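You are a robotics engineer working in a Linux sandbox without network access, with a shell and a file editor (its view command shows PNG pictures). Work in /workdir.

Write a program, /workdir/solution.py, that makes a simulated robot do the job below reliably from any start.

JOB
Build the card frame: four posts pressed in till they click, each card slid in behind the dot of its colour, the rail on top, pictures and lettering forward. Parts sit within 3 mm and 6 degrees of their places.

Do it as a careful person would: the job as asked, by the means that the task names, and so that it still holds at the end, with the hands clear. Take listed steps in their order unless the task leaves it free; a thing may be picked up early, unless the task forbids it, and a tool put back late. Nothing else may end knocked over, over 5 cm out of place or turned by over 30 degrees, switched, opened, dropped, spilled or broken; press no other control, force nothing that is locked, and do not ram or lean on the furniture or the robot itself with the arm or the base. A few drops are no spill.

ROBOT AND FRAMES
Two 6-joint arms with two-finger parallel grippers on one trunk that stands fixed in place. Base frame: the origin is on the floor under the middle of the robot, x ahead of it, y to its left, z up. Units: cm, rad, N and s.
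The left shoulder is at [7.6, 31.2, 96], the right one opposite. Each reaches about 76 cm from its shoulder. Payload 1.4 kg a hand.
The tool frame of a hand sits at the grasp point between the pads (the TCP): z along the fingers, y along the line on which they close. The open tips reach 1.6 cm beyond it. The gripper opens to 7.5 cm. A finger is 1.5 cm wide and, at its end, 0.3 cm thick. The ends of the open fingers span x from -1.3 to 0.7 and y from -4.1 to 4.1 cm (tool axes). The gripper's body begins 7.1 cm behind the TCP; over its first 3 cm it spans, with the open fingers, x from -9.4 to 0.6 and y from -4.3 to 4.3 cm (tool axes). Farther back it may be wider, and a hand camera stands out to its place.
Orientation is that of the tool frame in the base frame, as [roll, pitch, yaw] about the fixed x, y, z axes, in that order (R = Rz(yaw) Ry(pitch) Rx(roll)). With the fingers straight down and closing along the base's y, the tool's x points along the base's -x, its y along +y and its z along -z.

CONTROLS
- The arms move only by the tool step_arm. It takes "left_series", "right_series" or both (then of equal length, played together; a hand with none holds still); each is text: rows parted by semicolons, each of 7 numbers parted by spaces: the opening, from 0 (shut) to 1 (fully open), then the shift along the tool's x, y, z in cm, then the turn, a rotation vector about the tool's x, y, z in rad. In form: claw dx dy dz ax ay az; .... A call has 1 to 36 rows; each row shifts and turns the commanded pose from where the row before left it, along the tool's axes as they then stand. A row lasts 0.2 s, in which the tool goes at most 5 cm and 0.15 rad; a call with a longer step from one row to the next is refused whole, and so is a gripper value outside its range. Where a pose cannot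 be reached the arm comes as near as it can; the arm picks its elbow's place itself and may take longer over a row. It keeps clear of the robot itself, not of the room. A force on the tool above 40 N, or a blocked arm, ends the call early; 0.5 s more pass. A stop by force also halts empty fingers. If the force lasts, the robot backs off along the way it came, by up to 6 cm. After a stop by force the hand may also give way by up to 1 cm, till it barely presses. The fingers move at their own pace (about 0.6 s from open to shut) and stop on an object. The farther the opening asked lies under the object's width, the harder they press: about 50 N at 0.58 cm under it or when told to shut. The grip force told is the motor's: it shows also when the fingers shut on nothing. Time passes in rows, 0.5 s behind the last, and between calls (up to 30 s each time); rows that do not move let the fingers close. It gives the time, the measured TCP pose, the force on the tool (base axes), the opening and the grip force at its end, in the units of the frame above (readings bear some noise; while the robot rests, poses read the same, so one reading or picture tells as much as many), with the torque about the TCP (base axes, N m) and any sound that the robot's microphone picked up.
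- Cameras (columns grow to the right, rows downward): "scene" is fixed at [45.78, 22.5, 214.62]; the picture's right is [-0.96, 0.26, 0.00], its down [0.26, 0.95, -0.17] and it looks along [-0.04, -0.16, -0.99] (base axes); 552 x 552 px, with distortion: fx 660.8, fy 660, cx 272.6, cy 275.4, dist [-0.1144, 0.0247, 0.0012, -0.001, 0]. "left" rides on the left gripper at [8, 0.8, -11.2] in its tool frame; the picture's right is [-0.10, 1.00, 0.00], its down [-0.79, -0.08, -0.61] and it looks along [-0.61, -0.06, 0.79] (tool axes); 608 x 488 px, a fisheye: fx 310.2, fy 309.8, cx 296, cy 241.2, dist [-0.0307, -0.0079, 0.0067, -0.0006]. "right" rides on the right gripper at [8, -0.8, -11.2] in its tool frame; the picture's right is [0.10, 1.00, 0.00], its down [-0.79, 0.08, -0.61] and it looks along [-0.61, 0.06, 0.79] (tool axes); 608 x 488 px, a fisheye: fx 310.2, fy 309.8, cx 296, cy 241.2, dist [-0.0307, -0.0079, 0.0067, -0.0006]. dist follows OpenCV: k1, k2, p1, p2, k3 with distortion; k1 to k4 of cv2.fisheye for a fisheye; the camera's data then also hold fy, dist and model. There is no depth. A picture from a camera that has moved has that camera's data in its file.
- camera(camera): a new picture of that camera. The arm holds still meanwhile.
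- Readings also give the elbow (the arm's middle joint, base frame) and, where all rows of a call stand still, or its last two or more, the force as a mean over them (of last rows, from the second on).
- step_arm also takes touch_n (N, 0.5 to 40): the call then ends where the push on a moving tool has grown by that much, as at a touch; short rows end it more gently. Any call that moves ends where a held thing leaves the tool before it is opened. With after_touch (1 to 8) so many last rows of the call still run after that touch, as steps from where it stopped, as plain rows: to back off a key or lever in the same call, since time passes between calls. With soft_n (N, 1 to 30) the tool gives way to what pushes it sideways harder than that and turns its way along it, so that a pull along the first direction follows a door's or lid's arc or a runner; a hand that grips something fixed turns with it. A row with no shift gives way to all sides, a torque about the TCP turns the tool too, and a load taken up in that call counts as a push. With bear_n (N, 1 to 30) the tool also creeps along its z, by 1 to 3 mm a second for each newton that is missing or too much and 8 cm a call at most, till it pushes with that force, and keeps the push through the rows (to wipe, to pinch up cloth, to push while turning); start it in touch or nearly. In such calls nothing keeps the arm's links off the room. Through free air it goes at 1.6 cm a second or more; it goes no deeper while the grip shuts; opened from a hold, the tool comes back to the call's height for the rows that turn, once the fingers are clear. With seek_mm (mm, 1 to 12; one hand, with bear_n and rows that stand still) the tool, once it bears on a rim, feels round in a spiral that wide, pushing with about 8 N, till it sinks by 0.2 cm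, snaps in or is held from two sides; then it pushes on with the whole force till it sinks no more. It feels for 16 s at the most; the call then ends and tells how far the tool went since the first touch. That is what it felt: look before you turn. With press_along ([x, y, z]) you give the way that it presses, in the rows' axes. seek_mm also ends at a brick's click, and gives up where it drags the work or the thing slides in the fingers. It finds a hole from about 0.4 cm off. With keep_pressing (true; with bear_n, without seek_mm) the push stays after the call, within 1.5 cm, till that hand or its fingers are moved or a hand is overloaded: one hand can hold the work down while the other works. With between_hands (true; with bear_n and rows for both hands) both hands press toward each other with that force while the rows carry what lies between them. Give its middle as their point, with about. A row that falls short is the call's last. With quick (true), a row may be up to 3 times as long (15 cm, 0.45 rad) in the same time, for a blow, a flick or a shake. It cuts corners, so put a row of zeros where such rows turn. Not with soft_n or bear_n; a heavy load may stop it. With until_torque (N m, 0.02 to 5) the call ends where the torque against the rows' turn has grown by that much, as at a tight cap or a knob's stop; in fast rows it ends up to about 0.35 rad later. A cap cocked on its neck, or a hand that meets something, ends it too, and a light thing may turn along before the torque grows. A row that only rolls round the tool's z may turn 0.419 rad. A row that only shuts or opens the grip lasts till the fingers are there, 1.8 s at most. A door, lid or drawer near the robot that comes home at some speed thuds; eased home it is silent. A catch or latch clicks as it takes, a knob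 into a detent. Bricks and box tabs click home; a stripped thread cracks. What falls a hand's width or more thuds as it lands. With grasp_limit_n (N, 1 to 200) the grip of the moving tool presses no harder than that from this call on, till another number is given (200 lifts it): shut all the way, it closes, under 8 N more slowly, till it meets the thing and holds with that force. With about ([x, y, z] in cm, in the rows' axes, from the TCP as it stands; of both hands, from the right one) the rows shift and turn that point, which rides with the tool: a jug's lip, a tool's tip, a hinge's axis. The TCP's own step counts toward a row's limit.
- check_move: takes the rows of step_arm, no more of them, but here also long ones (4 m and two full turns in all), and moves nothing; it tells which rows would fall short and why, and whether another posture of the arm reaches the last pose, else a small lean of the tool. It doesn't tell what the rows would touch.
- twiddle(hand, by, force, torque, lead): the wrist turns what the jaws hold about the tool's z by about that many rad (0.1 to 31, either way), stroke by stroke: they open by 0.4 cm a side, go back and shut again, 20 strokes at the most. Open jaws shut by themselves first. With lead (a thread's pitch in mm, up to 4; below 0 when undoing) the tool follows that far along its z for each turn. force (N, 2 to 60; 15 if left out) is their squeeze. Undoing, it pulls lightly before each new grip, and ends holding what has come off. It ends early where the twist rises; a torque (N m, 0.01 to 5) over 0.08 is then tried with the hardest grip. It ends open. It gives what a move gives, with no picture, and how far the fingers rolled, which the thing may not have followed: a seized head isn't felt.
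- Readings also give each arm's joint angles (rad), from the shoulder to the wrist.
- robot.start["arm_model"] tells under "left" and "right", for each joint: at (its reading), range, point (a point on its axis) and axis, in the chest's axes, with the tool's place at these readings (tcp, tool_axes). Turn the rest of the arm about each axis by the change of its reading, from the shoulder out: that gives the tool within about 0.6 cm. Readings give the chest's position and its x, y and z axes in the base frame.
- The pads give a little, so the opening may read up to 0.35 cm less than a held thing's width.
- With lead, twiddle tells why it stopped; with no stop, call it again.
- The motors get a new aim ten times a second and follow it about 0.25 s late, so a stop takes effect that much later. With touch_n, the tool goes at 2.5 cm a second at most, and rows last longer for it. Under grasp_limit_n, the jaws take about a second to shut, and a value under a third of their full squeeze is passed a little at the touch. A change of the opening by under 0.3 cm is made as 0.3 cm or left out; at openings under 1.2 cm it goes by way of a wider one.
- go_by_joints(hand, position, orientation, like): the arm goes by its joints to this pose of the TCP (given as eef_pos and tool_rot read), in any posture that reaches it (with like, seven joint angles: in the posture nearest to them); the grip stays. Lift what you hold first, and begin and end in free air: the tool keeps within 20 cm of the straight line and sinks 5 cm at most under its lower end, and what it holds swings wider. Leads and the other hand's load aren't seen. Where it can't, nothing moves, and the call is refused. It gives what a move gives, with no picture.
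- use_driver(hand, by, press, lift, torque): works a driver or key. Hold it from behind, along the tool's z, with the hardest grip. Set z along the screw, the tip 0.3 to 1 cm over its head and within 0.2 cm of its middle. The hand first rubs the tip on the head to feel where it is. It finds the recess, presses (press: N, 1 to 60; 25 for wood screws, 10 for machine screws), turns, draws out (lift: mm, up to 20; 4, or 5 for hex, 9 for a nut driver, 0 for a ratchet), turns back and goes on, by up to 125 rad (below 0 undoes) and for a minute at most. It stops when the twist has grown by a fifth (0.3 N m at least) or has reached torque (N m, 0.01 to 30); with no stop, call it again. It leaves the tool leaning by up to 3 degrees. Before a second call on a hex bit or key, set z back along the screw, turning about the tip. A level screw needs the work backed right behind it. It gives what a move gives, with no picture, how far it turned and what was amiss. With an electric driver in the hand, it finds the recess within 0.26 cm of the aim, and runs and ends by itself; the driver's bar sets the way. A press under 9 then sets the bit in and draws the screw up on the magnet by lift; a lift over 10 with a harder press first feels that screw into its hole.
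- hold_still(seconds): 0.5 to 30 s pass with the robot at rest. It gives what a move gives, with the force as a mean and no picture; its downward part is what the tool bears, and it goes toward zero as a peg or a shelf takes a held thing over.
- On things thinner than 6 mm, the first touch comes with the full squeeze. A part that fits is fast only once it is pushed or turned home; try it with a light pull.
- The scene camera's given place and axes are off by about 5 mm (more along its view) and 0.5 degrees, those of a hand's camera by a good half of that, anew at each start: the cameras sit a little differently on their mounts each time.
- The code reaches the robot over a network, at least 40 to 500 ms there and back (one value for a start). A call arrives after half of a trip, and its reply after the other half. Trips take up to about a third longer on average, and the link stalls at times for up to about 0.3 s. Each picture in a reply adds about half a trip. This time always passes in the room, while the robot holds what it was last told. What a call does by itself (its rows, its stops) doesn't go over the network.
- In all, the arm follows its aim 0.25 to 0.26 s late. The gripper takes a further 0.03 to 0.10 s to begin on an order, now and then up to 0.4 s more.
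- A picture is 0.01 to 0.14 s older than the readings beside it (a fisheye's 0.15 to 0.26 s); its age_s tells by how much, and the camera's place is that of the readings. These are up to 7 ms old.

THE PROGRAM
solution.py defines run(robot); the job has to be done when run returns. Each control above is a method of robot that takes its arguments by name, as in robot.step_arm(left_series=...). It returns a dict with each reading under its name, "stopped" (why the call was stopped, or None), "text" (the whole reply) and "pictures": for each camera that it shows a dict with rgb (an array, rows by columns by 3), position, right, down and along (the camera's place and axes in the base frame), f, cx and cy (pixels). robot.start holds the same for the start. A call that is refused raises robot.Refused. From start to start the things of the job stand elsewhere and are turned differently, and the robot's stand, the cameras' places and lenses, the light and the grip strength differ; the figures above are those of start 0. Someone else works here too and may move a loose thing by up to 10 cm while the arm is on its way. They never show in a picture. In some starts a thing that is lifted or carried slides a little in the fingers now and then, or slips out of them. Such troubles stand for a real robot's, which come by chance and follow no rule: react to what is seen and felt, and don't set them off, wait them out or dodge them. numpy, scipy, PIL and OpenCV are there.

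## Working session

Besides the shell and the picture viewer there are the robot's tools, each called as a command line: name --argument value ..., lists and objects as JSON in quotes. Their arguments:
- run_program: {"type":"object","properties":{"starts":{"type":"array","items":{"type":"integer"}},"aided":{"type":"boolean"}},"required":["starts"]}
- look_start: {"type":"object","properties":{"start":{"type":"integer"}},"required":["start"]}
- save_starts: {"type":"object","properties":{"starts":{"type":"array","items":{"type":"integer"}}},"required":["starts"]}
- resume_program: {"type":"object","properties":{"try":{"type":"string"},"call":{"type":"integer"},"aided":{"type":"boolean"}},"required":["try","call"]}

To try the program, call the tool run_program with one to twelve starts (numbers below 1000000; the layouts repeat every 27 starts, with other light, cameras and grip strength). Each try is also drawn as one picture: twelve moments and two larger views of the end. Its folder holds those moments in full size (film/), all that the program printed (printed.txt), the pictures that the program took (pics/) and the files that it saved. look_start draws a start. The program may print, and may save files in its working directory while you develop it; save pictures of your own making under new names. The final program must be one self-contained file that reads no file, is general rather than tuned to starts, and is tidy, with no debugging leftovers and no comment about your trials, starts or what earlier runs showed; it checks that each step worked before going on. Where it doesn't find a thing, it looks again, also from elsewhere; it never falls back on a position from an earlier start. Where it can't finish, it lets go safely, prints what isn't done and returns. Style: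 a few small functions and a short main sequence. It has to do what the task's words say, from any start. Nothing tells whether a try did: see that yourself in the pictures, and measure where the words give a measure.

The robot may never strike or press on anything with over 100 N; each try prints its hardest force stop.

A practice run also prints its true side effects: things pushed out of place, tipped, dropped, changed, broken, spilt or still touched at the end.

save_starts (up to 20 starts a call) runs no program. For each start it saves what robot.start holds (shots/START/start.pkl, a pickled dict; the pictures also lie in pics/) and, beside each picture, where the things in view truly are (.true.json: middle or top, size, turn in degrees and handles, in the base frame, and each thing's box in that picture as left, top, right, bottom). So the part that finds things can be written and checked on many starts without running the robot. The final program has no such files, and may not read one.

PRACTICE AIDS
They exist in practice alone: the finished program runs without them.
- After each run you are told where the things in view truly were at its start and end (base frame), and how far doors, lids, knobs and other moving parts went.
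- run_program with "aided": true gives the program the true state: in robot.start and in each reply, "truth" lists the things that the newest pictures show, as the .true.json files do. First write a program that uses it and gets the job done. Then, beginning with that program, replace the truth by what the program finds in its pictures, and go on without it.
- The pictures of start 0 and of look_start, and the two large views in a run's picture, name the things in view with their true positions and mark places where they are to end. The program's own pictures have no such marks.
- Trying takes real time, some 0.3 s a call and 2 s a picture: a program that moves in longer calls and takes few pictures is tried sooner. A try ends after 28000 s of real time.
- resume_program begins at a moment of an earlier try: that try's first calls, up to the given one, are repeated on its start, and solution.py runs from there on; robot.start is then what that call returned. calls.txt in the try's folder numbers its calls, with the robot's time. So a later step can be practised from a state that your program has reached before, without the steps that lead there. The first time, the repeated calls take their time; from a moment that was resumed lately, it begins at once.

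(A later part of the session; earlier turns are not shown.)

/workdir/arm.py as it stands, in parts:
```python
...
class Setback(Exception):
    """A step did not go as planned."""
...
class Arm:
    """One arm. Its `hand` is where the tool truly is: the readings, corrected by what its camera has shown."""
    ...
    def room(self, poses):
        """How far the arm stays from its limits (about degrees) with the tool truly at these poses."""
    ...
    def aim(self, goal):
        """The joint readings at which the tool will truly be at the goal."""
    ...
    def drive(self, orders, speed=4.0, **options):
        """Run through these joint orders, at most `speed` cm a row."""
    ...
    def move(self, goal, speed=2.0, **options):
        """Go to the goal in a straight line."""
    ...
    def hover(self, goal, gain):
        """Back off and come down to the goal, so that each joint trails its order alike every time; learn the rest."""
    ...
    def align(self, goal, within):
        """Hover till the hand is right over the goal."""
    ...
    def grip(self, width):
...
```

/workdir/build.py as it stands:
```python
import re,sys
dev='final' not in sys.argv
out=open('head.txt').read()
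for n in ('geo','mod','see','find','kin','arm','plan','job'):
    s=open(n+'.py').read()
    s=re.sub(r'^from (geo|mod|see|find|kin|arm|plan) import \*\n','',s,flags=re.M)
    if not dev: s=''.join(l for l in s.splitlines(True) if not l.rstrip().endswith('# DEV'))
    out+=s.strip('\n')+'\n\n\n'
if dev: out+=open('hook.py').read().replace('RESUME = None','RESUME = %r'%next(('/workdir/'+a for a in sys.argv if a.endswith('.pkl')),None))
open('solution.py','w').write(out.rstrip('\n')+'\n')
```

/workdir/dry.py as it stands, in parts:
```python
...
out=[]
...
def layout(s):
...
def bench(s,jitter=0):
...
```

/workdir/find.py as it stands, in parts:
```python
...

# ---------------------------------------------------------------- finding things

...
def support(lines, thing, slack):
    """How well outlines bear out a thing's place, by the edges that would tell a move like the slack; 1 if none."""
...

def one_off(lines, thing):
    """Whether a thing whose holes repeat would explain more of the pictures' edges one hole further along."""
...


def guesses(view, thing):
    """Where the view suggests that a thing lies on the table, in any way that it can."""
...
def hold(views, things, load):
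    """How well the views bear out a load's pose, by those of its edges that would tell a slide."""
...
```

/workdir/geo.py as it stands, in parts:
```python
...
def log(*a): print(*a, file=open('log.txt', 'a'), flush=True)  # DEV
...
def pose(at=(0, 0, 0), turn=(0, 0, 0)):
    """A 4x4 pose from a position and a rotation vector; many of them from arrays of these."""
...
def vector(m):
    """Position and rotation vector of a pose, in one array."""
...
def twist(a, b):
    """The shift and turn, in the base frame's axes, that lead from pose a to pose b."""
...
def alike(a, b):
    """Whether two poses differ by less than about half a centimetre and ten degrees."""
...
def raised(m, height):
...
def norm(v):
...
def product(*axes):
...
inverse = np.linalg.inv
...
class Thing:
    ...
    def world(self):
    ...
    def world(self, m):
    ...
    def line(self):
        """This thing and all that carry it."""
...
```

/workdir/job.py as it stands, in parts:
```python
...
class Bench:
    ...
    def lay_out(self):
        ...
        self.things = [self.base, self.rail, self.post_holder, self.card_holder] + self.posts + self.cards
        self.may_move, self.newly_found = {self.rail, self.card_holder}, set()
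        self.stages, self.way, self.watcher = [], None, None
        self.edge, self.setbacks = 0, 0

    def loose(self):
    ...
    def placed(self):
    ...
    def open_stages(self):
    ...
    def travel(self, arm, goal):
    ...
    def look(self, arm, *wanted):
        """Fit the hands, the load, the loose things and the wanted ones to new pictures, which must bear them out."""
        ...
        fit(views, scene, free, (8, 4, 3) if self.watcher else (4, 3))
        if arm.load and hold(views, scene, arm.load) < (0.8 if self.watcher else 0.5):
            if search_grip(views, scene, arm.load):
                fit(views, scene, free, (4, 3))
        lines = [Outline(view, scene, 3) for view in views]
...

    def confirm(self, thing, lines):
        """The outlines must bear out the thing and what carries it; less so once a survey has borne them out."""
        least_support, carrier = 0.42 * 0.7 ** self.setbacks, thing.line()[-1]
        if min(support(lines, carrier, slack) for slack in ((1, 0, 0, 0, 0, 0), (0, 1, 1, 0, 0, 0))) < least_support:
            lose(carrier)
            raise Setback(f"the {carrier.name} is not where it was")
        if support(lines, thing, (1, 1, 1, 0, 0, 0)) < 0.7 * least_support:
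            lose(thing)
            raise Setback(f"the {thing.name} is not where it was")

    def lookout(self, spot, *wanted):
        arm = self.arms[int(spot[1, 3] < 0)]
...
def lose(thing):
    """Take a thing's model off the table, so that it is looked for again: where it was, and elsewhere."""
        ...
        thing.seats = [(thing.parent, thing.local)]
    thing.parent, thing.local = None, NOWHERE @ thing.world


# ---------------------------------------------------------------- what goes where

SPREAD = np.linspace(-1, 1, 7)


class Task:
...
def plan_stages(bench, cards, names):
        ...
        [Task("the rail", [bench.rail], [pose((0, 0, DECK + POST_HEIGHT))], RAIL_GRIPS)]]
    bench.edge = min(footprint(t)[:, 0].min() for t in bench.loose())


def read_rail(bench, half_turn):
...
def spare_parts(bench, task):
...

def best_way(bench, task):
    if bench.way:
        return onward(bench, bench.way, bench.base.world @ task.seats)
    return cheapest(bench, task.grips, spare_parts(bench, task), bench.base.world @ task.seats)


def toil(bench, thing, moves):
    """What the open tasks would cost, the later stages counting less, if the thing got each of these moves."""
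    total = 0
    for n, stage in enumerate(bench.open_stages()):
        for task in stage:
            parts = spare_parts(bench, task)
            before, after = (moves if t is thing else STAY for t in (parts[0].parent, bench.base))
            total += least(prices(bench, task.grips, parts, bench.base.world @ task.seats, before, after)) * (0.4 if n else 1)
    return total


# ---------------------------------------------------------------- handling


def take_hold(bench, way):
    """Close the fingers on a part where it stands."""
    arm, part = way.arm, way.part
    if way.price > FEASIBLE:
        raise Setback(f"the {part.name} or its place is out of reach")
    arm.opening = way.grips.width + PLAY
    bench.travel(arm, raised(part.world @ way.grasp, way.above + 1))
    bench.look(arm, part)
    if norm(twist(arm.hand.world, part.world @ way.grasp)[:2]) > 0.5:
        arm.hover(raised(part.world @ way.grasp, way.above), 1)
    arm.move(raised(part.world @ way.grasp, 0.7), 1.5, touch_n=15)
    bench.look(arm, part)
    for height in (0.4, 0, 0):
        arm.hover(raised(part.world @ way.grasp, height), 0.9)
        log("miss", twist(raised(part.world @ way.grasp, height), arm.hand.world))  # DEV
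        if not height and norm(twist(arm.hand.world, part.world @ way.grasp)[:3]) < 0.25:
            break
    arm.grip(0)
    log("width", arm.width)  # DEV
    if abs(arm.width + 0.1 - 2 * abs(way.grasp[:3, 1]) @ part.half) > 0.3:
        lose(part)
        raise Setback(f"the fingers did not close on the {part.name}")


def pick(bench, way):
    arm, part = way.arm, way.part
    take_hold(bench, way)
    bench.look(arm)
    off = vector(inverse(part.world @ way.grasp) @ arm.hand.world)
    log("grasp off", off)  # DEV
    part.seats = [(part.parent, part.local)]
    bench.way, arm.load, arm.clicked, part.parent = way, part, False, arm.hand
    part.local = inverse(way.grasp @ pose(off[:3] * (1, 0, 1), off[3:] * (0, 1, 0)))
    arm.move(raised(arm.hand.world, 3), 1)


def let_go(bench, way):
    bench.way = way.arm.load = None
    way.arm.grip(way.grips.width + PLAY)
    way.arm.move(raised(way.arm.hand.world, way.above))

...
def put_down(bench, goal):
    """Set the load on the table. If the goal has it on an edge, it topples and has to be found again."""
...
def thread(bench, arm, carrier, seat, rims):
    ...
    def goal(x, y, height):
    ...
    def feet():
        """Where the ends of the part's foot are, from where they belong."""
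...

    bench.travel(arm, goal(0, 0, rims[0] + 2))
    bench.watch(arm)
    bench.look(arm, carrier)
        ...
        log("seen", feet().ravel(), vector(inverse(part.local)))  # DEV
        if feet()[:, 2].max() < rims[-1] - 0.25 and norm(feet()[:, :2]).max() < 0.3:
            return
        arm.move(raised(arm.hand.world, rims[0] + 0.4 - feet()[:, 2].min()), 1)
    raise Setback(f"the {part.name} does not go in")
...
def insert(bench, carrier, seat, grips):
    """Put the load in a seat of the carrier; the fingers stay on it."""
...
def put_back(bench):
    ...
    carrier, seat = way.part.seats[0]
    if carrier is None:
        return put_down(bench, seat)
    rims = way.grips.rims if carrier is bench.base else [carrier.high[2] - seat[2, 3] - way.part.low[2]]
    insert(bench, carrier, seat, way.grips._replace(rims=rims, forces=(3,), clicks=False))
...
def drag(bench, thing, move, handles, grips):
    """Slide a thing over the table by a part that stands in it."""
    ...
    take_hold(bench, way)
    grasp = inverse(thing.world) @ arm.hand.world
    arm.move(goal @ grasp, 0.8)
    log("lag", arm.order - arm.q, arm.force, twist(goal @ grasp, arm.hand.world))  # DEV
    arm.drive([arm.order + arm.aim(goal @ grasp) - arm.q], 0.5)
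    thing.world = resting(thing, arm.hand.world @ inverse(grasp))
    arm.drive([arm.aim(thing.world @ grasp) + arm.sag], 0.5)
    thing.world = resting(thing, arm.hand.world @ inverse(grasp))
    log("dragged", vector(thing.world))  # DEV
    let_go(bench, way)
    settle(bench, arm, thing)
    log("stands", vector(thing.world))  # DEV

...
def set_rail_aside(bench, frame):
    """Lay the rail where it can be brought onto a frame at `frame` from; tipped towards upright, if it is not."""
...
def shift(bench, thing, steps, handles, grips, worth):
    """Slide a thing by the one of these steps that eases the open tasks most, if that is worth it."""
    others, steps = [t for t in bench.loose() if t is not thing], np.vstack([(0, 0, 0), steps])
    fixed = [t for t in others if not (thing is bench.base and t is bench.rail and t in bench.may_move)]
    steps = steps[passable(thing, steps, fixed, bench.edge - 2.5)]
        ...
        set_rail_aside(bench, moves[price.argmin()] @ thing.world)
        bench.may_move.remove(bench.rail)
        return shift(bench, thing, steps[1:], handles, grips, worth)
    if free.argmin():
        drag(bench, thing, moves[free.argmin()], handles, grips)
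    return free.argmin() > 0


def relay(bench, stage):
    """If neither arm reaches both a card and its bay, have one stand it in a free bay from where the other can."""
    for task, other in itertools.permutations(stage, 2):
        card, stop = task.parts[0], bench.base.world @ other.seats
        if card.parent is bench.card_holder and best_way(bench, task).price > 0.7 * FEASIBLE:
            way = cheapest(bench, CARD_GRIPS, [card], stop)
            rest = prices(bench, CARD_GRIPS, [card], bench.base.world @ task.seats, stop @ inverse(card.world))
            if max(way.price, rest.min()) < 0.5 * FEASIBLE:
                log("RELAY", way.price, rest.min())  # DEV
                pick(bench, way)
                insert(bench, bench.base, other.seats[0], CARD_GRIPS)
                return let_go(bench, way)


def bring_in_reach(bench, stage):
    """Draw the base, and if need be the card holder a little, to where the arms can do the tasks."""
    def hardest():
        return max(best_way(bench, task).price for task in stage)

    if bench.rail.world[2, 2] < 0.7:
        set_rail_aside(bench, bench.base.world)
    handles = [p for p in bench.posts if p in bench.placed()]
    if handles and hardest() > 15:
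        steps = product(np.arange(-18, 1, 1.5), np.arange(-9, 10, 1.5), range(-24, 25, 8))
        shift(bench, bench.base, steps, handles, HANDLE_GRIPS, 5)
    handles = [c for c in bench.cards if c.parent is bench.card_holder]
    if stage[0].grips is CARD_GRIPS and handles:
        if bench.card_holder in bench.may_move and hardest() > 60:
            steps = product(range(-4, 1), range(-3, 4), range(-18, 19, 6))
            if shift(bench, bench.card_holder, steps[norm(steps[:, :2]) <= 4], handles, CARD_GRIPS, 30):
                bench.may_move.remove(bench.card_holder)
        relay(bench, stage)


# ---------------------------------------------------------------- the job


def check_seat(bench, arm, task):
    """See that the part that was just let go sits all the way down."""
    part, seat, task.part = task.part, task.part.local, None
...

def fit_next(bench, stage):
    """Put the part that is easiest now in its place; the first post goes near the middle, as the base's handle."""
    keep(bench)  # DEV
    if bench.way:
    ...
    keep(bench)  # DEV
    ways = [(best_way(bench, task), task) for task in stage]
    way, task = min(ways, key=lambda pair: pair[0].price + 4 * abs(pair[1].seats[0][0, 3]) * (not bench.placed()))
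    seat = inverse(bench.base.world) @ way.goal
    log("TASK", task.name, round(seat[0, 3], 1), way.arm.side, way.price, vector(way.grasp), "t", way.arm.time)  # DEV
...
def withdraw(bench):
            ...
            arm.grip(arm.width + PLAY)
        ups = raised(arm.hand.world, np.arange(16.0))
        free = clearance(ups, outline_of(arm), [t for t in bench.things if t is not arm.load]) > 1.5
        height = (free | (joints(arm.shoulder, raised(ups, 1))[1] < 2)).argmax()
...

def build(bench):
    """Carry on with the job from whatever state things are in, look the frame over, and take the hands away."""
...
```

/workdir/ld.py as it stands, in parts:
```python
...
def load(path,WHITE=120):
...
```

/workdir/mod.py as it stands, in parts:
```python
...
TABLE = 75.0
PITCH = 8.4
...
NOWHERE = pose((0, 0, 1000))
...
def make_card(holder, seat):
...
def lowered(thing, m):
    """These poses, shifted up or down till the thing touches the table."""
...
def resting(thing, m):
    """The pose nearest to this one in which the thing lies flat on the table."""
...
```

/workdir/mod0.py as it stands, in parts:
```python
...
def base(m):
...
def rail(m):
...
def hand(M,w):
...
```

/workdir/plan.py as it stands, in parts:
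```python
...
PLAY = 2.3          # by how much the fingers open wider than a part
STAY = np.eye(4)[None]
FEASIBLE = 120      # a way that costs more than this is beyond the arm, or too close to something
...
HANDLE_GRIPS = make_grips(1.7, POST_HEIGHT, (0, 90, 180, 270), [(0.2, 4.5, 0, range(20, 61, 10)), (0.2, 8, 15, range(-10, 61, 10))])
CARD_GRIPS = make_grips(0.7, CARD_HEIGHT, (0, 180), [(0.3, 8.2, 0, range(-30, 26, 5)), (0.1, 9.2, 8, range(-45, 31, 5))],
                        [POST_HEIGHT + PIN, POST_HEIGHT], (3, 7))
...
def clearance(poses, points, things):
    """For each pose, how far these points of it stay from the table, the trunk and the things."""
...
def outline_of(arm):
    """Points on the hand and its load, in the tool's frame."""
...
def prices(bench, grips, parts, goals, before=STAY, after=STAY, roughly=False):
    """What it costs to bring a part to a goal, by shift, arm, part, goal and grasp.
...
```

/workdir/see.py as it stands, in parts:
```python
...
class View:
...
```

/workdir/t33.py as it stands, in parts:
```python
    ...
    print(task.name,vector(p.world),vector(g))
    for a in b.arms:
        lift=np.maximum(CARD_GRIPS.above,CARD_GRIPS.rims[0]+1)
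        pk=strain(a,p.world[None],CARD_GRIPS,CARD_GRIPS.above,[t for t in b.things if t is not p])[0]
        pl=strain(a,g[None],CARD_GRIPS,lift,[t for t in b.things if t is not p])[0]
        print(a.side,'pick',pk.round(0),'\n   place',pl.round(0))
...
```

```bash
cd /workdir && cat > ed.py <<'E'
def sub(f,a,b,n=1):
    s=open(f).read(); assert s.count(a)==n,(f,a,s.count(a))
    open(f,'w').write(s.replace(a,b))
def between(f,a,b,new):
    s=open(f).read(); i=s.index(a); j=s.index(b,i) if b else len(s)
    open(f,'w').write(s[:i]+new+s[j:])
E
python3 - <<'E'
from ed import *
between('find.py','def one_off','def guesses','''def one_off(views, things, thing):
    """Holes repeat along the base and the rail: the shift by one hole that suits the views much better, if any."""
    here, steps, scores = thing.local, (0, -PITCH, PITCH) if thing.half[0] > PITCH else (0,), []
    for step in steps:
        thing.local = here @ pose((step, 0, 0))
        lines = [Outline(view, things, 3, thing) for view in views]
        scores.append(sum((o.found() - 0.45) @ o.counts for o in lines) - 35 * bool(step))
    thing.local = here
    if np.argmax(scores): log("STRAY alias", thing.name, np.array(scores))  # DEV
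    return steps[np.argmax(scores)]


''')
sub('job.py','''        if arm.load and hold(views, scene, arm.load) < (0.8 if self.watcher else 0.5):
''','''        if arm.load and hold(views, scene, arm.load) < (0.8 if self.watcher else 0.5):
            arm.load.local = arm.load.local @ pose((one_off(views, scene, arm.load), 0, 0))
''')
between('job.py','    def confirm(','    def lookout','''    def confirm(self, thing, lines):
        """The outlines must bear out the thing and what carries it; less so once a survey has borne them out."""
        enough, carrier = 0.42 * 0.7 ** self.setbacks, thing.line()[-1]
        for t, slack, share in ((carrier, (1, 0, 0), 1), (carrier, (0, 1, 1), 1), (thing, (1, 1, 1), 0.7)):
            if support(lines, t, (*slack, 0, 0, 0)) < share * enough:
                raise lost(t)
        if self.setbacks < 2 and one_off([o.view for o in lines], lines[0].things, thing):
            raise lost(thing)

''')
sub('job.py','''    thing.parent, thing.local = None, NOWHERE @ thing.world
''','''    thing.parent, thing.local = None, NOWHERE @ thing.world


def lost(thing):
    lose(thing)
    return Setback(f"the {thing.name} is not where it was")
''')
sub('job.py','''        self.may_move, self.newly_found = {self.rail, self.card_holder}, set()
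        self.stages, self.way, self.watcher = [], None, None
''','''        self.stages, self.newly_found, self.rail_aside = [], set(), False
        self.way = self.watcher = self.holder_home = None
''')
sub('job.py','''    bench.edge = min(footprint(t)[:, 0].min() for t in bench.loose())
''','''    bench.edge = min(footprint(t)[:, 0].min() for t in bench.loose())
    bench.holder_home = bench.card_holder.world
''')
between('job.py','def best_way','# ------','''def best_way(bench, task):
    """The way for the part in hand, else for one that has slipped into the task's seat, else the easiest."""
    parts, goals = spare_parts(bench, task), bench.base.world @ task.seats
    if bench.way:
        return onward(bench, bench.way, goals)
    slipped_in = [([part], goal[None]) for part in parts for goal in goals if alike(part.world, goal)]
    return cheapest(bench, task.grips, *(slipped_in + [(parts, goals)])[0])


def toil(bench, thing, moves):
    """What the open tasks would cost, the later stages counting less, if the thing got each of these moves."""
    total = 0
    for n, stage in enumerate(bench.open_stages()):
        for task in stage:
            parts = spare_parts(bench, task)
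            before, after = (moves if t is thing else STAY for t in (parts[0].parent, bench.base))
            for seats in [task.seats] + [np.vstack([t.seats for t in stage])] * (thing is parts[0].parent):
                total += least(prices(bench, task.grips, parts, bench.base.world @ seats, before, after)) * (0.4 if n else 1)
    return total


''')
between('job.py','def take_hold','def let_go','''def take_hold(bench, way):
    """Close the fingers on a part where it stands."""
    arm, part = way.arm, way.part
    if way.price > FEASIBLE:
        raise Setback(f"the {part.name} or its place is out of reach")
    arm.opening = way.grips.width + PLAY
    bench.travel(arm, raised(part.world @ way.grasp, way.above + 1))
    bench.look(arm, part)
    arm.align(raised(part.world @ way.grasp, way.above + 0.5), 0.6)
    arm.move(raised(part.world @ way.grasp, 0.7), 1.5, touch_n=15)
    bench.look(arm, part)
    arm.hover(raised(part.world @ way.grasp, 0.4), 0.9)
    arm.hover(part.world @ way.grasp, 0.9)
    arm.align(part.world @ way.grasp, 0.3 + 0.1 * bench.setbacks)
    arm.grip(0)
    log("width", arm.width)  # DEV
    if abs(arm.width + 0.1 - 2 * abs(way.grasp[:3, 1]) @ part.half) > 0.3:
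        raise lost(part)


def rise(bench, arm, least_height):
    """Go straight up till the hand and its load are clear of all things, or the arm is at its limit."""
    ups = raised(arm.hand.world, np.arange(16.0))
    free = clearance(ups, outline_of(arm), [t for t in bench.things if t is not arm.load]) > 1.5
    arm.move(raised(arm.hand.world, max((free | (arm.room(raised(ups, 1)) < 2)).argmax(), least_height)), 1.2)


def pick(bench, way):
    """Take a part, and draw it out of its seat unless that is its goal."""
    arm, part = way.arm, way.part
    there, depth = alike(part.world, way.goal), way.grips.rims[0] if part.parent is bench.base else 0
    take_hold(bench, way)
    bench.look(arm)
    off = vector(inverse(part.world @ way.grasp) @ arm.hand.world)
    log("grasp off", off)  # DEV
    part.seats = [(part.parent, part.local)]
    bench.way, arm.load, arm.clicked, part.parent = way, part, False, arm.hand
    part.local = inverse(way.grasp @ pose(off[:3] * (1, 0, 1), off[3:] * (0, 1, 0)))
    if not there:
        arm.move(raised(arm.hand.world, max(depth + 1, 3)), 1)


''')
sub('job.py','''    bench.travel(arm, goal(0, 0, rims[0] + 2))
''','''    def entered():
        return feet()[:, 2].max() < rims[-1] - 0.25 and norm(feet()[:, :2]).max() < 0.3

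    if entered():
        return
    bench.travel(arm, goal(0, 0, rims[0] + 2))
''')
sub('job.py','''        if feet()[:, 2].max() < rims[-1] - 0.25 and norm(feet()[:, :2]).max() < 0.3:
            return
        arm.move''','''        if entered():
            return
        arm.move''')
sub('job.py','''    if carrier is None:
        return put_down(bench, seat)
''','''    if carrier is None or carrier.world[2, 3] > NOWHERE[2, 3]:
        return put_down(bench, lowered(way.part, carrier.world @ seat if carrier else seat))
''')
between('job.py','    grasp = inverse(thing.world) @ arm.hand.world\n','    let_go(bench, way)','''    grasp = inverse(thing.world) @ arm.hand.world
    arm.move(goal @ grasp, 0.8)
    for _ in range(3):
        log("lag", arm.order - arm.q, arm.force, twist(goal @ grasp, arm.hand.world))  # DEV
        arm.drive([arm.order + arm.aim(goal @ grasp) - arm.q], 0.5)
    log("lag", arm.order - arm.q, arm.force, twist(goal @ grasp, arm.hand.world))  # DEV
    thing.world = resting(thing, arm.hand.world @ inverse(grasp))
    arm.drive([arm.aim(thing.world @ grasp) + arm.sag], 0.5)
    thing.world = resting(thing, arm.hand.world @ inverse(grasp))
    log("dragged", vector(thing.world))  # DEV
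''')
sub('job.py','''and t is bench.rail and t in bench.may_move)]''','''and t is bench.rail and not bench.rail_aside)]''')
sub('job.py','''        bench.may_move.remove(bench.rail)
''','''        bench.rail_aside = True
''')
sub('job.py','''        drag(bench, thing, moves[free.argmin()], handles, grips)
    return free.argmin() > 0
''','''        drag(bench, thing, moves[free.argmin()], handles, grips)
''')
between('job.py','def relay','# ------','''def relay(bench, stage):
    """If neither arm does well with both a card and its bay, have one stand it in a free bay for the other."""
    for task, other in itertools.permutations(stage, 2):
        card, stop = task.parts[0], bench.base.world @ other.seats
        way = cheapest(bench, CARD_GRIPS, [card], stop)
        stood = make_card(bench.base, other.seats[0, :3, 3])
        rest = prices(bench, CARD_GRIPS, [stood], bench.base.world @ task.seats).min()
        if max(way.price, rest) + 50 < best_way(bench, task).price:
            log("RELAY", way.price, rest)  # DEV
            pick(bench, way)
            insert(bench, bench.base, other.seats[0], CARD_GRIPS)
            return let_go(bench, way)


def nudges(bench):
    """Steps of the card holder after which it still counts as in its place."""
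    steps = product(np.arange(-4.2, 0.1, 0.7), range(-3, 4), range(-24, 25, 6))
    away = np.array([twist(bench.holder_home, m) for m in sliding(bench.card_holder, steps) @ bench.card_holder.world])
    return steps[(norm(away[:, :2]) < 4.25) & (abs(away[:, 5]) < 25)]


def bring_in_reach(bench, stage):
    """Draw the base, and if need be the card holder a little, to where the arms can do the tasks."""
    def hardest():
        return max(best_way(bench, task).price for task in stage)

    if bench.rail.world[2, 2] < 0.7:
        set_rail_aside(bench, bench.base.world)
    handles = [p for p in bench.posts if p in bench.placed()]
    if handles and hardest() > 15:
        steps = product(np.arange(-18, 1, 1.5), np.arange(-9, 10, 1.5), range(-24, 25, 8))
        shift(bench, bench.base, steps, handles, HANDLE_GRIPS, 10)
    if all(task.parts[0].parent is bench.card_holder for task in stage):
        if hardest() > 25:
            shift(bench, bench.card_holder, nudges(bench), [task.parts[0] for task in stage], CARD_GRIPS, 25)
        relay(bench, stage)


''')
between('job.py','    ways = [(best_way(bench, task), task)','    seat = inverse','''    way, task = min(((best_way(bench, task), task) for task in stage), key=lambda pair: rank(bench, pair[0]))
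''')
sub('job.py','''def fit_next(bench, stage):
    """Put the part that is easiest now in its place; the first post goes near the middle, as the base's handle."""
''','''def rank(bench, way):
    """First what is in the frame already, then what is easy; the first post near the middle, as the base's handle."""
    off_middle = norm(twist(bench.base.world, way.goal)[:2]) * (not bench.placed())
    return not alike(way.part.world, way.goal), way.part.parent is not bench.base, way.price + 4 * off_middle


def fit_next(bench, stage):
    """Put the next part of this stage in its place."""
''')
between('job.py','        ups = raised(arm.hand.world, np.arange(16.0))\n        free','def build','''        rise(bench, arm, 4 * (not arm.load and arm.hand.world[2, 3] < TABLE + 15))


''')
E
grep -n "def rise" -A6 job.py; cat dry.py dr.sh
```

```text
257:def rise(bench, arm, least_height):
258-    """Go straight up till the hand and its load are clear of all things, or the arm is at its limit."""
259-    ups = raised(arm.hand.world, np.arange(16.0))
260-    free = clearance(ups, outline_of(arm), [t for t in bench.things if t is not arm.load]) > 1.5
261-    arm.move(raised(arm.hand.world, max((free | (arm.room(raised(ups, 1)) < 2)).argmax(), least_height)), 1.2)
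262-
263-
import json,sys,types,time,pickle
import job as J, plan as P, find as F, geo
from job import *
out=[]
for m in (J,P,F): m.log=lambda *a:None
J.keep=lambda b:None
def layout(s):
    T={}
    for c in('scene','left','right'):
        for t in json.load(open('shots/%d/pics/000_%s.true.json'%(s,c)))['things']:
            if t['name'] in('frame base','frame rail','card holder','post holder'): T[t['name']]=t
    c=T['frame base']['centre']
    T.setdefault('post holder',dict(centre=[c[0]-4,c[1]+28],yaw=-85))
    return T
def bench(s,jitter=0):
    b=Bench.__new__(Bench); b.lay_out()
    b.arms=[types.SimpleNamespace(shoulder=np.array((6,y,96.)),side=n,load=None,time=0) for y,n in((30,'L'),(-30,'R'))]
    T=layout(s)
    for t,n in zip(b.things,('frame base','frame rail','post holder','card holder')):
        t.local=pose((*T[n]['centre'][:2],75),(0,0,T[n]['yaw']))
    return b
def hold_(b,w):
    if w.price>FEASIBLE: out.append('!!')
def pick_(b,w): hold_(b,w); b.way=w
def put_(b,g):
    w=b.way; out.append('park(%d %d %d:%d)'%(*g[:2,3],vector(g)[5],w.price)); w.part.local=g; b.way=None
def drag_(b,thing,move,handles,grips):
    w=min((cheapest(b,grips,[h],[move@h.world]) for h in handles),key=lambda w:w.price); hold_(b,w)
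    thing.local=move@thing.local; out.append('%s(%d %d %d:%d)'%(thing.name[0].upper(),*thing.local[:2,3],vector(move)[5],w.price))
def ins_(b,c,seat,g):
    w=b.way; w.part.parent,w.part.local=c,seat
    out.append('%s%d'%(w.arm.side,w.price)+('/%d'%round(np.degrees(np.arcsin(w.grasp[2,0]))*-1) if g is not POST_GRIPS else ''))
def let_(b,w): b.way=None
J.pick,J.put_down,J.drag,J.insert,J.let_go=pick_,put_,drag_,ins_,let_
J.check_seat=lambda *a:None
Bench.lookout=lambda *a:None
if __name__=='__main__':
    order=[int(c) for c in sys.argv[1]]
    for s in map(int,sys.argv[2:]) if sys.argv[2:] else range(27):
        t0=time.time(); b=bench(s); out.clear()
        plan_stages(b,[b.cards[i] for i in order],'abc')
        if b.base.world[1,0]>0: plan_stages(b,[b.cards[i] for i in order[::-1]],'abc')
        J.bare_table=lambda v:(GRID[...,0]<b.edge+21)&(GRID[...,0]>b.edge-1)
        while b.open_stages():
            n=len(b.open_stages()); fit_next(b,b.open_stages()[0])
            if len(b.open_stages())<n: out.append('|')
        print(s,' '.join(out),'%.0fs'%(time.time()-t0),flush=True)
(python3 dry.py $1 0 1 2 3 4 5 6 7 8 9 10 11 12 13 > v/d1.txt 2>&1 & python3 dry.py $1 14 15 16 17 18 19 20 21 22 23 24 25 26 > v/d2.txt 2>&1; wait; cat v/d1.txt v/d2.txt)
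```

```bash
cd /workdir && python3 - <<'E'
from ed import *
between('job.py','def rise(','def pick','')
sub('job.py','''        rise(bench, arm, 4 * (not arm.load and arm.hand.world[2, 3] < TABLE + 15))
''','''        ups = raised(arm.hand.world, np.arange(16.0))
        free = clearance(ups, outline_of(arm), [t for t in bench.things if t is not arm.load]) > 1.5
        height = (free | (arm.room(raised(ups, 1)) < 2)).argmax()
        arm.move(ups[max(height, 4 * (not arm.load and arm.hand.world[2, 3] < TABLE + 15))], 1.5)
''')
sub('dry.py','''    T=layout(s)
''','''    for a in b.arms:
        a.bias=np.array([float(os.environ.get('B',0)),0,0,0,0,0]); a.room=types.MethodType(Arm.room,a)
    T=layout(s)
''')
sub('dry.py','import json,','import os,json,')
E
export OMP_NUM_THREADS=1; B=-0.6 sh dr.sh 210
```

```text
0 L7 park(48 45 -77:0) B(39 -1 -8:7) L0 L1 L12 | R1/20 R1/20 R20/30 | L0/20 | 10s
1 L0 L0 L0 L5 | park(37 52 72:0) B(33 1 0:0) R0/15 R0/20 R6/25 | L0/15 | 8s
2 L0 L0 L2 L12 | park(43 52 -62:0) B(33 4 0:0) R0/20 R1/20 R17/30 | L0/15 | 9s
3 L0 L0 L3 L12 | park(44 57 115:0) B(38 7 8:0) C(48 -18 -18:0) R16/30 L1/20 R2/20 R16/30 | L0/15 | 9s
4 L2 L0 B(40 -4 -8:0) L4 L16 | R0/20 R1/20 R6/25 | R9/20 | 5s
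5 L8 park(45 42 58:0) B(37 0 8:8) L0 L0 L7 | R1/15 R1/20 R9/25 | L0/15 | 10s
6 L8 park(47 42 -69:0) B(39 0 0:8) L0 L1 L11 | R0/20 R1/20 R20/30 | L0/15 | 11s
7 R1 L0 R13 R20 | R13/-5 R13/-5 R14/-5 | R0/15 | 4s
8 L0 park(41 47 54:0) B(33 2 0:0) L0 L0 L0 | R0/15 R0/20 R6/25 | L0/15 | 9s
9 L14 park(44 45 88:3) B(42 -4 -8:14) L0 L7 L20 | C(50 -28 -24:1) R2/20 R3/20 R81/30 | L5/25 | 13s
10 L0 L0 L1 L7 | park(43 55 56:0) B(34 2 0:0) R0/15 R0/20 R15/25 | L0/15 | 9s
11 R3 R7 B(47 -16 0:0) L8 R17 | R7/25 R20/30 R23/-15 | R52/15 | 7s
12 L3 park(47 50 -62:0) B(38 -2 -8:4) L0 L2 L13 | C(44 -25 12:1) R1/20 R1/20 R6/25 | L0/20 | 11s
13 L8 B(41 -6 -8:1) L0 L8 L20 | R1/15 R1/20 R8/25 | R0/15 | 6s
14 L5 park(50 47 -57:0) B(42 -3 8:6) L0 L5 L18 | R1/20 R2/20 R70/30 | L3/20 | 13s
15 L12 park(49 42 -62:0) B(39 -6 -8:8) L0 L6 L27 | B(39 -8 0:0) C(43 -31 -24:1) R1/20 R2/15 R4/20 | L4/25 | 12s
16 L3 park(47 52 -62:0) B(38 -3 -8:3) L0 L3 L14 | C(45 -25 18:0) R2/20 R2/20 R5/25 | L0/20 | 11s
17 R7 park(41 40 -58:0) B(37 -2 -24:0) L0 L0 L3 | R0/15 R1/15 R7/25 | L0/20 | 10s
18 L0 L0 L3 L13 | park(41 47 62:0) B(35 -2 0:0) R0/15 R0/20 R4/25 | L0/15 | 9s
19 L8 park(49 47 -66:0) B(42 -7 0:8) L0 L13 L27 | C(47 -31 -12:2) R2/20 R2/20 R7/25 | L7/25 | 11s
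20 L8 L4 B(42 -8 24:2) L13 R25 | R3/20 R4/20 R14/25 | R4/10 | 5s
21 R0 L0 R12 R20 | R1/20 R2/15 R2/20 | R0/15 | 4s
22 L4 L0 park(40 45 64:0) B(32 1 0:0) L0 L0 | R1/15 R1/15 R8/25 | L0/15 | 10s
23 L14 park(51 47 53:0) B(43 -1 8:14) L0 L4 L17 | C(49 -26 -24:0) R6/25 L67/30 R2/20 R5/25 | L4/20 | 12s
24 R2 L2 L8 R15 | R2/15 R4/15 R5/20 | R0/15 | 5s
25 L8 park(50 45 -69:0) B(38 -1 -15:8) L0 L1 L12 | R1/20 R1/20 R17/30 | L0/15 | 11s
26 L16 park(43 37 66:1) B(38 -14 -15:5) L0 R19 B(38 -9 0:0) R30 | B(38 -14 0:0) C(45 -38 -24:2) R1/20 R1/15 R3/20 | L10/30 | 13s
```

```bash
cd /workdir && sed -i 's/max(way.price, rest) + 50 </max(way.price, rest) + 30 </' job.py && OMP_NUM_THREADS=1 B=-0.6 python3 dry.py 210 9 14 23 && python3 build.py && python3 -c "import solution"
```

```text
9 L14 park(44 45 88:3) B(42 -4 -8:14) L0 L7 L20 | C(50 -28 -24:1) R2/20 R3/20 R81/30 | L5/25 | 13s
14 L5 park(50 47 -57:0) B(42 -3 8:6) L0 L5 L18 | R1/20 R2/20 R70/30 | L3/20 | 13s
23 L14 park(51 47 53:0) B(43 -1 8:14) L0 L4 L17 | C(49 -26 -24:0) R6/25 L67/30 R2/20 R5/25 | L4/20 | 12s
```

run_program --starts '[3,9,11,14,23,26]' --aided true

```text
start 3: the program ran to its end; ended at 799 s after 409 calls; force stops 0; side effects: none; picture: runs/024_start3/film.png
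truly, at the start (base frame, cm): frame base middle [50.0, 7.1, 76.1], turned -95.0 degrees; prize card middle [56.9, -17.6, 81.1], turned -93.0 degrees; prize card middle [51.0, -14.8, 81.1], turned -93.0 degrees; prize card middle [44.9, -16.8, 81.1], turned -93.0 degrees; frame rail middle [38.7, 8.4, 75.8], turned -85.0 degrees; grooved post middle [39.9, 36.9, 82.4], turned -83.0 degrees; grooved post middle [49.8, 38.1, 82.4], turned -83.0 degrees; grooved post middle [40.6, 31.3, 82.4], turned -83.0 degrees; grooved post middle [50.5, 32.5, 82.4], turned -83.0 degrees; post holder middle [45.2, 34.7, 76.1], turned -83.0 degrees; card holder middle [51.0, -16.0, 76.3], turned -93.0 degrees; quarter coin middle [64.3, -42.0, 75.5], turned -174.0 degrees; quarter coin middle [64.3, -38.4, 75.5], turned 4.0 degrees; nickel coin middle [64.3, -45.6, 75.5], turned -3.0 degrees; plastic drawer tag middle [62.0, -26.0, 75.3], turned -90.0 degrees; coin dish middle [66.5, -42.0, 75.7], turned -90.0 degrees
truly, at the end (base frame, cm): frame base middle [37.8, 7.4, 76.1], turned -86.0 degrees; prize card middle [37.2, 15.7, 82.3], turned -86.0 degrees; prize card middle [37.8, 7.4, 82.3], turned -86.0 degrees; prize card middle [38.5, -0.9, 82.3], turned -86.0 degrees; frame rail middle [37.9, 7.4, 88.5], turned -86.0 degrees; grooved post middle [37.5, 11.6, 82.5], turned -85.0 degrees; grooved post middle [38.2, 3.2, 82.5], turned -85.0 degrees; grooved post middle [36.9, 20.0, 82.5], turned -86.0 degrees; grooved post middle [38.8, -5.1, 82.5], turned -86.0 degrees; post holder middle [45.2, 34.7, 76.1], turned -83.0 degrees
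truly, parts that move: battery tester test button slides from 0 (shut) to 3 (open) mm: -0 at the start, -0 to -0 on the way, -0 at the end; tag printer clear button slides from 0 (shut) to 3 (open) mm: -0 at the start, -0 to -0 on the way, -0 at the end; tag printer m button slides from 0 (shut) to 3 (open) mm: -0 at the start, -0 to -0 on the way, -0 at the end; paint mixer run button slides from 0 (shut) to 3 (open) mm: -0 at the start, -0 to -0 on the way, -0 at the end; mixer cup turns from 0 (shut) to 360 (open) degrees: 0 at the start, 0 to 0 on the way, 0 at the end; tag printer o button slides from 0 (shut) to 3 (open) mm: -0 at the start, -0 to -0 on the way, -0 at the end; tag printer print button slides from 0 (shut) to 3 (open) mm: -0 at the start, -0 to -0 on the way, -0 at the end; tag printer r button slides from 0 (shut) to 3 (open) mm: -0 at the start, -0 to -0 on the way, -0 at the end

start 9: the program ran to its end; ended at 310 s after 172 calls; force stops 0; side effects: none; picture: runs/024_start9/film.png
truly, at the start (base frame, cm): frame base middle [56.4, -2.5, 76.1], turned -85.0 degrees; prize card middle [60.1, -27.5, 81.1], turned -85.0 degrees; prize card middle [53.9, -25.6, 81.1], turned -85.0 degrees; prize card middle [48.1, -28.5, 81.1], turned -85.0 degrees; frame rail middle [45.7, -3.1, 75.8], turned -102.0 degrees; grooved post middle [43.9, 25.3, 82.4], turned -95.0 degrees; grooved post middle [53.9, 24.4, 82.4], turned -95.0 degrees; grooved post middle [43.4, 19.7, 82.4], turned -95.0 degrees; grooved post middle [53.3, 18.8, 82.4], turned -95.0 degrees; card holder middle [54.0, -26.8, 76.3], turned -85.0 degrees; post holder middle [48.6, 22.0, 76.1], turned -95.0 degrees; block battery middle [68.5, -18.5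, 75.8], turned -90.0 degrees
truly, at the end (base frame, cm): frame base middle [43.0, -4.2, 76.1], turned -88.0 degrees; prize card middle [60.1, -27.5, 81.1], turned -85.0 degrees; prize card middle [53.9, -25.6, 81.1], turned -85.0 degrees; prize card middle [48.1, -28.5, 81.1], turned -85.0 degrees; frame rail middle [51.0, 44.2, 75.8], turned 58.0 degrees; grooved post middle [42.5, 8.3, 82.5], turned 92.0 degrees; grooved post middle [43.1, -8.4, 82.5], turned -88.0 degrees; grooved post middle [42.8, 0.0, 82.5], turned -88.0 degrees; grooved post middle [51.6, 12.4, 77.0], turned 83.0 degrees; post holder middle [48.3, 21.8, 76.1], turned -97.0 degrees; card holder middle [54.0, -26.8, 76.3], turned -85.0 degrees
truly, parts that move: battery tester test button slides from 0 (shut) to 3 (open) mm: -0 at the start, -0 to -0 on the way, -0 at the end; paint mixer run button slides from 0 (shut) to 3 (open) mm: -0 at the start, -0 to -0 on the way, -0 at the end; mixer cup turns from 0 (shut) to 360 (open) degrees: 0 at the start, 0 to 0 on the way, 0 at the end; tag printer clear button slides from 0 (shut) to 3 (open) mm: -0 at the start, -0 to -0 on the way, -0 at the end; tag printer print button slides from 0 (shut) to 3 (open) mm: -0 at the start, -0 to -0 on the way, -0 at the end; tag printer m button slides from 0 (shut) to 3 (open) mm: -0 at the start, -0 to -0 on the way, -0 at the end
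Setback: the post is not where it was
Setback: the post or its place is out of reach
Setback: the post or its place is out of reach
Setback: the post or its place is out of reach
Setback: the post or its place is out of reach
Setback: the post or its place is out of reach
Setback: the post or its place is out of reach
Setback: the post or its place is out of reach
Setback: the post or its place is out of reach
Not done: a post, the green card, the red card, the blue card, the rail

start 11: the program ran to its end; ended at 467 s after 302 calls; force stops 0; side effects: none; picture: runs/024_start11/film.png
truly, at the start (base frame, cm): frame base middle [49.0, -14.8, 76.1], turned -93.0 degrees; prize card middle [48.0, -41.2, 81.1], turned -96.0 degrees; prize card middle [42.2, -38.2, 81.1], turned -96.0 degrees; prize card middle [36.0, -39.9, 81.1], turned -96.0 degrees; frame rail middle [41.0, -12.2, 75.8], turned -93.0 degrees; grooved post middle [38.1, 13.8, 82.4], turned -64.0 degrees; grooved post middle [47.1, 18.1, 82.4], turned -64.0 degrees; grooved post middle [40.5, 8.8, 82.4], turned -64.0 degrees; grooved post middle [49.5, 13.1, 82.4], turned -64.0 degrees; card holder middle [42.1, -39.4, 76.3], turned -96.0 degrees; transfer coaster middle [61.5, 43.0, 76.0], turned -3.0 degrees; post holder middle [43.8, 13.5, 76.1], turned -64.0 degrees; transfer coaster middle [61.5, 43.0, 75.3], turned 3.0 degrees; plastic drawer tag middle [57.0, -46.0, 75.3], turned -90.0 degrees; sponge middle [61.5, 28.0, 76.5]; paint mixer run button middle [65.2, 54.5, 79.3], slid to -0.0 (shut 0.0, open 0.3)
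truly, at the end (base frame, cm): frame base middle [47.8, -16.0, 76.1], turned -94.0 degrees; prize card middle [48.3, -7.7, 82.3], turned -93.0 degrees; prize card middle [47.8, -16.0, 82.3], turned -94.0 degrees; prize card middle [47.3, -24.3, 82.3], turned -94.0 degrees; frame rail middle [47.8, -16.1, 88.5], turned -93.0 degrees; grooved post middle [47.5, -20.2, 82.5], turned -93.0 degrees; grooved post middle [48.6, -3.4, 82.5], turned -93.0 degrees; grooved post middle [48.0, -11.8, 82.5], turned -93.0 degrees; grooved post middle [47.0, -28.6, 82.5], turned -93.0 degrees; card holder middle [42.1, -39.4, 76.3], turned -96.0 degrees; plastic drawer tag middle [57.0, -46.0, 75.3], turned -90.0 degrees; plastic drawer tag middle [57.0, -38.0, 75.3], turned -90.0 degrees
truly, parts that move: paint mixer run button slides from 0 (shut) to 3 (open) mm: -0 at the start, -0 to -0 on the way, -0 at the end; tag printer print button slides from 0 (shut) to 3 (open) mm: -0 at the start, -0 to -0 on the way, -0 at the end; tag printer clear button slides from 0 (shut) to 3 (open) mm: -0 at the start, -0 to -0 on the way, -0 at the end; battery tester test button slides from 0 (shut) to 3 (open) mm: -0 at the start, -0 to -0 on the way, -0 at the end; card scanner scan button slides from 0 (shut) to 3 (open) mm: -0 at the start, -0 to -0 on the way, -0 at the end; tag printer m button slides from 0 (shut) to 3 (open) mm: -0 at the start, -0 to -0 on the way, -0 at the end; tag printer o button slides from 0 (shut) to 3 (open) mm: -0 at the start, -0 to -0 on the way, -0 at the end; tag printer r button slides from 0 (shut) to 3 (open) mm: -0 at the start, -0 to -0 on the way, -0 at the end

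start 14: the program ran to its end; ended at 712 s after 356 calls; force stops 0; side effects: none; picture: runs/024_start14/film.png
truly, at the start (base frame, cm): frame base middle [52.5, 1.1, 76.1], turned -103.0 degrees; prize card middle [53.3, -27.3, 81.1], turned -87.0 degrees; prize card middle [47.2, -25.1, 81.1], turned -87.0 degrees; prize card middle [41.3, -27.8, 81.1], turned -87.0 degrees; frame rail middle [40.9, -0.1, 75.8], turned -87.0 degrees; grooved post middle [43.7, 33.5, 82.4], turned -109.0 degrees; grooved post middle [53.1, 30.2, 82.4], turned -109.0 degrees; grooved post middle [41.9, 28.2, 82.4], turned -109.0 degrees; grooved post middle [51.3, 24.9, 82.4], turned -109.0 degrees; card holder middle [47.3, -26.3, 76.3], turned -87.0 degrees; post holder middle [47.5, 29.2, 76.1], turned -109.0 degrees; quarter coin middle [64.3, -43.4, 75.5], turned 4.0 degrees; quarter coin middle [64.3, -47.0, 75.5], turned -174.0 degrees; plastic drawer tag middle [62.0, -31.0, 75.3], turned -90.0 degrees; nickel coin middle [64.3, -50.6, 75.5], turned -3.0 degrees
truly, at the end (base frame, cm): frame base middle [41.1, -2.9, 76.1], turned -86.0 degrees; prize card middle [40.6, 5.4, 82.3], turned -86.0 degrees; prize card middle [41.1, -2.9, 82.3], turned -86.0 degrees; prize card middle [41.6, -11.2, 82.3], turned -86.0 degrees; frame rail middle [41.0, -2.9, 88.5], turned -86.0 degrees; grooved post middle [41.9, -15.4, 82.5], turned 94.0 degrees; grooved post middle [40.2, 9.7, 82.5], turned -86.0 degrees; grooved post middle [41.3, -7.1, 82.5], turned 93.0 degrees; grooved post middle [40.8, 1.3, 82.5], turned -86.0 degrees; card holder middle [46.0, -27.4, 76.3], turned -105.0 degrees; post holder middle [47.5, 29.2, 76.1], turned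 -109.0 degrees
truly, parts that move: battery tester test button slides from 0 (shut) to 3 (open) mm: -0 at the start, -0 to -0 on the way, -0 at the end; paint mixer run button slides from 0 (shut) to 3 (open) mm: -0 at the start, -0 to -0 on the way, -0 at the end; tag printer clear button slides from 0 (shut) to 3 (open) mm: -0 at the start, -0 to -0 on the way, -0 at the end; tag printer print button slides from 0 (shut) to 3 (open) mm: -0 at the start, -0 to -0 on the way, -0 at the end; tag printer o button slides from 0 (shut) to 3 (open) mm: -0 at the start, -0 to -0 on the way, -0 at the end; tag printer r button slides from 0 (shut) to 3 (open) mm: -0 at the start, -0 to -0 on the way, -0 at the end; tag printer m button slides from 0 (shut) to 3 (open) mm: -0 at the start, -0 to -0 on the way, -0 at the end; tag printer s button slides from 0 (shut) to 3 (open) mm: -0 at the start, -0 to -0 on the way, -0 at the end
Setback: the post does not click
Setback: the post does not click

start 23: the program ran to its end; ended at 696 s after 436 calls; force stops 0; side effects: none; picture: runs/024_start23/film.png
truly, at the start (base frame, cm): frame base middle [58.9, 1.7, 76.1], turned -102.0 degrees; prize card middle [57.5, -26.3, 81.1], turned -93.0 degrees; prize card middle [51.6, -23.5, 81.1], turned -93.0 degrees; prize card middle [45.5, -25.6, 81.1], turned -93.0 degrees; frame rail middle [47.3, 4.9, 75.8], turned -97.0 degrees; grooved post middle [44.4, 29.6, 82.4], turned -86.0 degrees; grooved post middle [54.3, 30.3, 82.4], turned -86.0 degrees; grooved post middle [44.8, 24.0, 82.4], turned -86.0 degrees; grooved post middle [54.7, 24.8, 82.4], turned -86.0 degrees; card holder middle [51.6, -24.7, 76.3], turned -93.0 degrees; post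 holder middle [49.6, 27.2, 76.1], turned -86.0 degrees; block battery middle [68.5, -13.5, 75.8], turned -90.0 degrees; plastic drawer tag middle [67.0, -23.0, 75.3], turned -90.0 degrees
truly, at the end (base frame, cm): frame base middle [44.5, -0.8, 76.1], turned -92.0 degrees; prize card middle [44.8, 7.6, 82.3], turned -93.0 degrees; prize card middle [44.5, -0.9, 82.3], turned -92.0 degrees; prize card middle [44.2, -9.2, 82.3], turned -92.0 degrees; frame rail middle [44.4, -0.8, 88.5], turned -92.0 degrees; grooved post middle [44.7, 3.4, 82.5], turned -92.0 degrees; grooved post middle [44.3, -5.0, 82.5], turned -92.0 degrees; grooved post middle [45.0, 11.8, 82.5], turned -93.0 degrees; grooved post middle [44.0, -13.4, 82.5], turned -92.0 degrees; card holder middle [49.3, -25.8, 76.3], turned -112.0 degrees; post holder middle [49.5, 27.2, 76.1], turned -86.0 degrees
truly, parts that move: battery tester test button slides from 0 (shut) to 3 (open) mm: -0 at the start, -0 to -0 on the way, -0 at the end; paint mixer run button slides from 0 (shut) to 3 (open) mm: -0 at the start, -0 to -0 on the way, -0 at the end; tag printer clear button slides from 0 (shut) to 3 (open) mm: -0 at the start, -0 to -0 on the way, -0 at the end; tag printer print button slides from 0 (shut) to 3 (open) mm: -0 at the start, -0 to -0 on the way, -0 at the end; tag printer o button slides from 0 (shut) to 3 (open) mm: -0 at the start, -0 to -0 on the way, -0 at the end; tag printer s button slides from 0 (shut) to 3 (open) mm: -0 at the start, -0 to -0 on the way, -0 at the end; tag printer r button slides from 0 (shut) to 3 (open) mm: -0 at the start, -0 to -0 on the way, -0 at the end; tag printer m button slides from 0 (shut) to 3 (open) mm: -0 at the start, -0 to -0 on the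 way, -0 at the end

start 26: the program ran to its end; ended at 1092 s after 628 calls; force stops 0; side effects: none; picture: runs/024_start26/film.png
truly, at the start (base frame, cm): frame base middle [53.3, -9.5, 76.1], turned -75.0 degrees; prize card middle [54.9, -36.5, 81.1], turned -81.0 degrees; prize card middle [48.6, -35.2, 81.1], turned -81.0 degrees; prize card middle [43.1, -38.5, 81.1], turned -81.0 degrees; frame rail middle [38.1, -10.6, 75.8], turned -93.0 degrees; grooved post middle [45.0, 24.2, 82.4], turned -118.0 degrees; grooved post middle [53.8, 19.5, 82.4], turned -118.0 degrees; grooved post middle [42.4, 19.2, 82.4], turned -118.0 degrees; grooved post middle [51.2, 14.6, 82.4], turned -118.0 degrees; card holder middle [48.8, -36.3, 76.3], turned -81.0 degrees; block battery middle [63.5, -23.5, 75.8], turned -90.0 degrees; post holder middle [48.1, 19.4, 76.1], turned -118.0 degrees; battery tester test button middle [67.7, -14.0, 77.8], slid to -0.0 (shut 0.0, open 0.3); plastic drawer tag middle [62.0, -33.0, 75.3], turned -90.0 degrees; colored pencil middle [69.0, 1.4, 83.3], turned 0.0 degrees; block battery middle [68.5, -23.5, 75.8], turned -90.0 degrees
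truly, at the end (base frame, cm): frame base middle [37.9, -9.7, 76.1], turned -86.0 degrees; prize card middle [37.2, -1.4, 82.3], turned -86.0 degrees; prize card middle [37.9, -9.7, 82.3], turned -86.0 degrees; prize card middle [38.6, -18.1, 82.3], turned -86.0 degrees; frame rail middle [37.9, -9.7, 88.5], turned -85.0 degrees; grooved post middle [37.0, 2.9, 82.5], turned -85.0 degrees; grooved post middle [38.9, -22.3, 82.5], turned -86.0 degrees; grooved post middle [37.6, -5.5, 82.5], turned 94.0 degrees; grooved post middle [38.2, -13.9, 82.5], turned -85.0 degrees; card holder middle [48.8, -36.3, 76.3], turned -81.0 degrees; post holder middle [48.1, 19.4, 76.1], turned -118.0 degrees
truly, parts that move: battery tester test button slides from 0 (shut) to 3 (open) mm: -0 at the start, -0 to -0 on the way, -0 at the end; tag printer clear button slides from 0 (shut) to 3 (open) mm: -0 at the start, -0 to -0 on the way, -0 at the end; mixer cup turns from 0 (shut) to 360 (open) degrees: 0 at the start, 0 to 0 on the way, 0 at the end; tag printer print button slides from 0 (shut) to 3 (open) mm: -0 at the start, -0 to -0 on the way, -0 at the end; tag printer o button slides from 0 (shut) to 3 (open) mm: -0 at the start, -0 to -0 on the way, -0 at the end; tag printer r button slides from 0 (shut) to 3 (open) mm: -0 at the start, -0 to -0 on the way, -0 at the end; paint mixer run button slides from 0 (shut) to 3 (open) mm: -0 at the start, -0 to -0 on the way, -0 at the end
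Setback: the rail is not where it was
Setback: the base is not where it was
Setback: the card does not go in
Setback: the card does not go in
```

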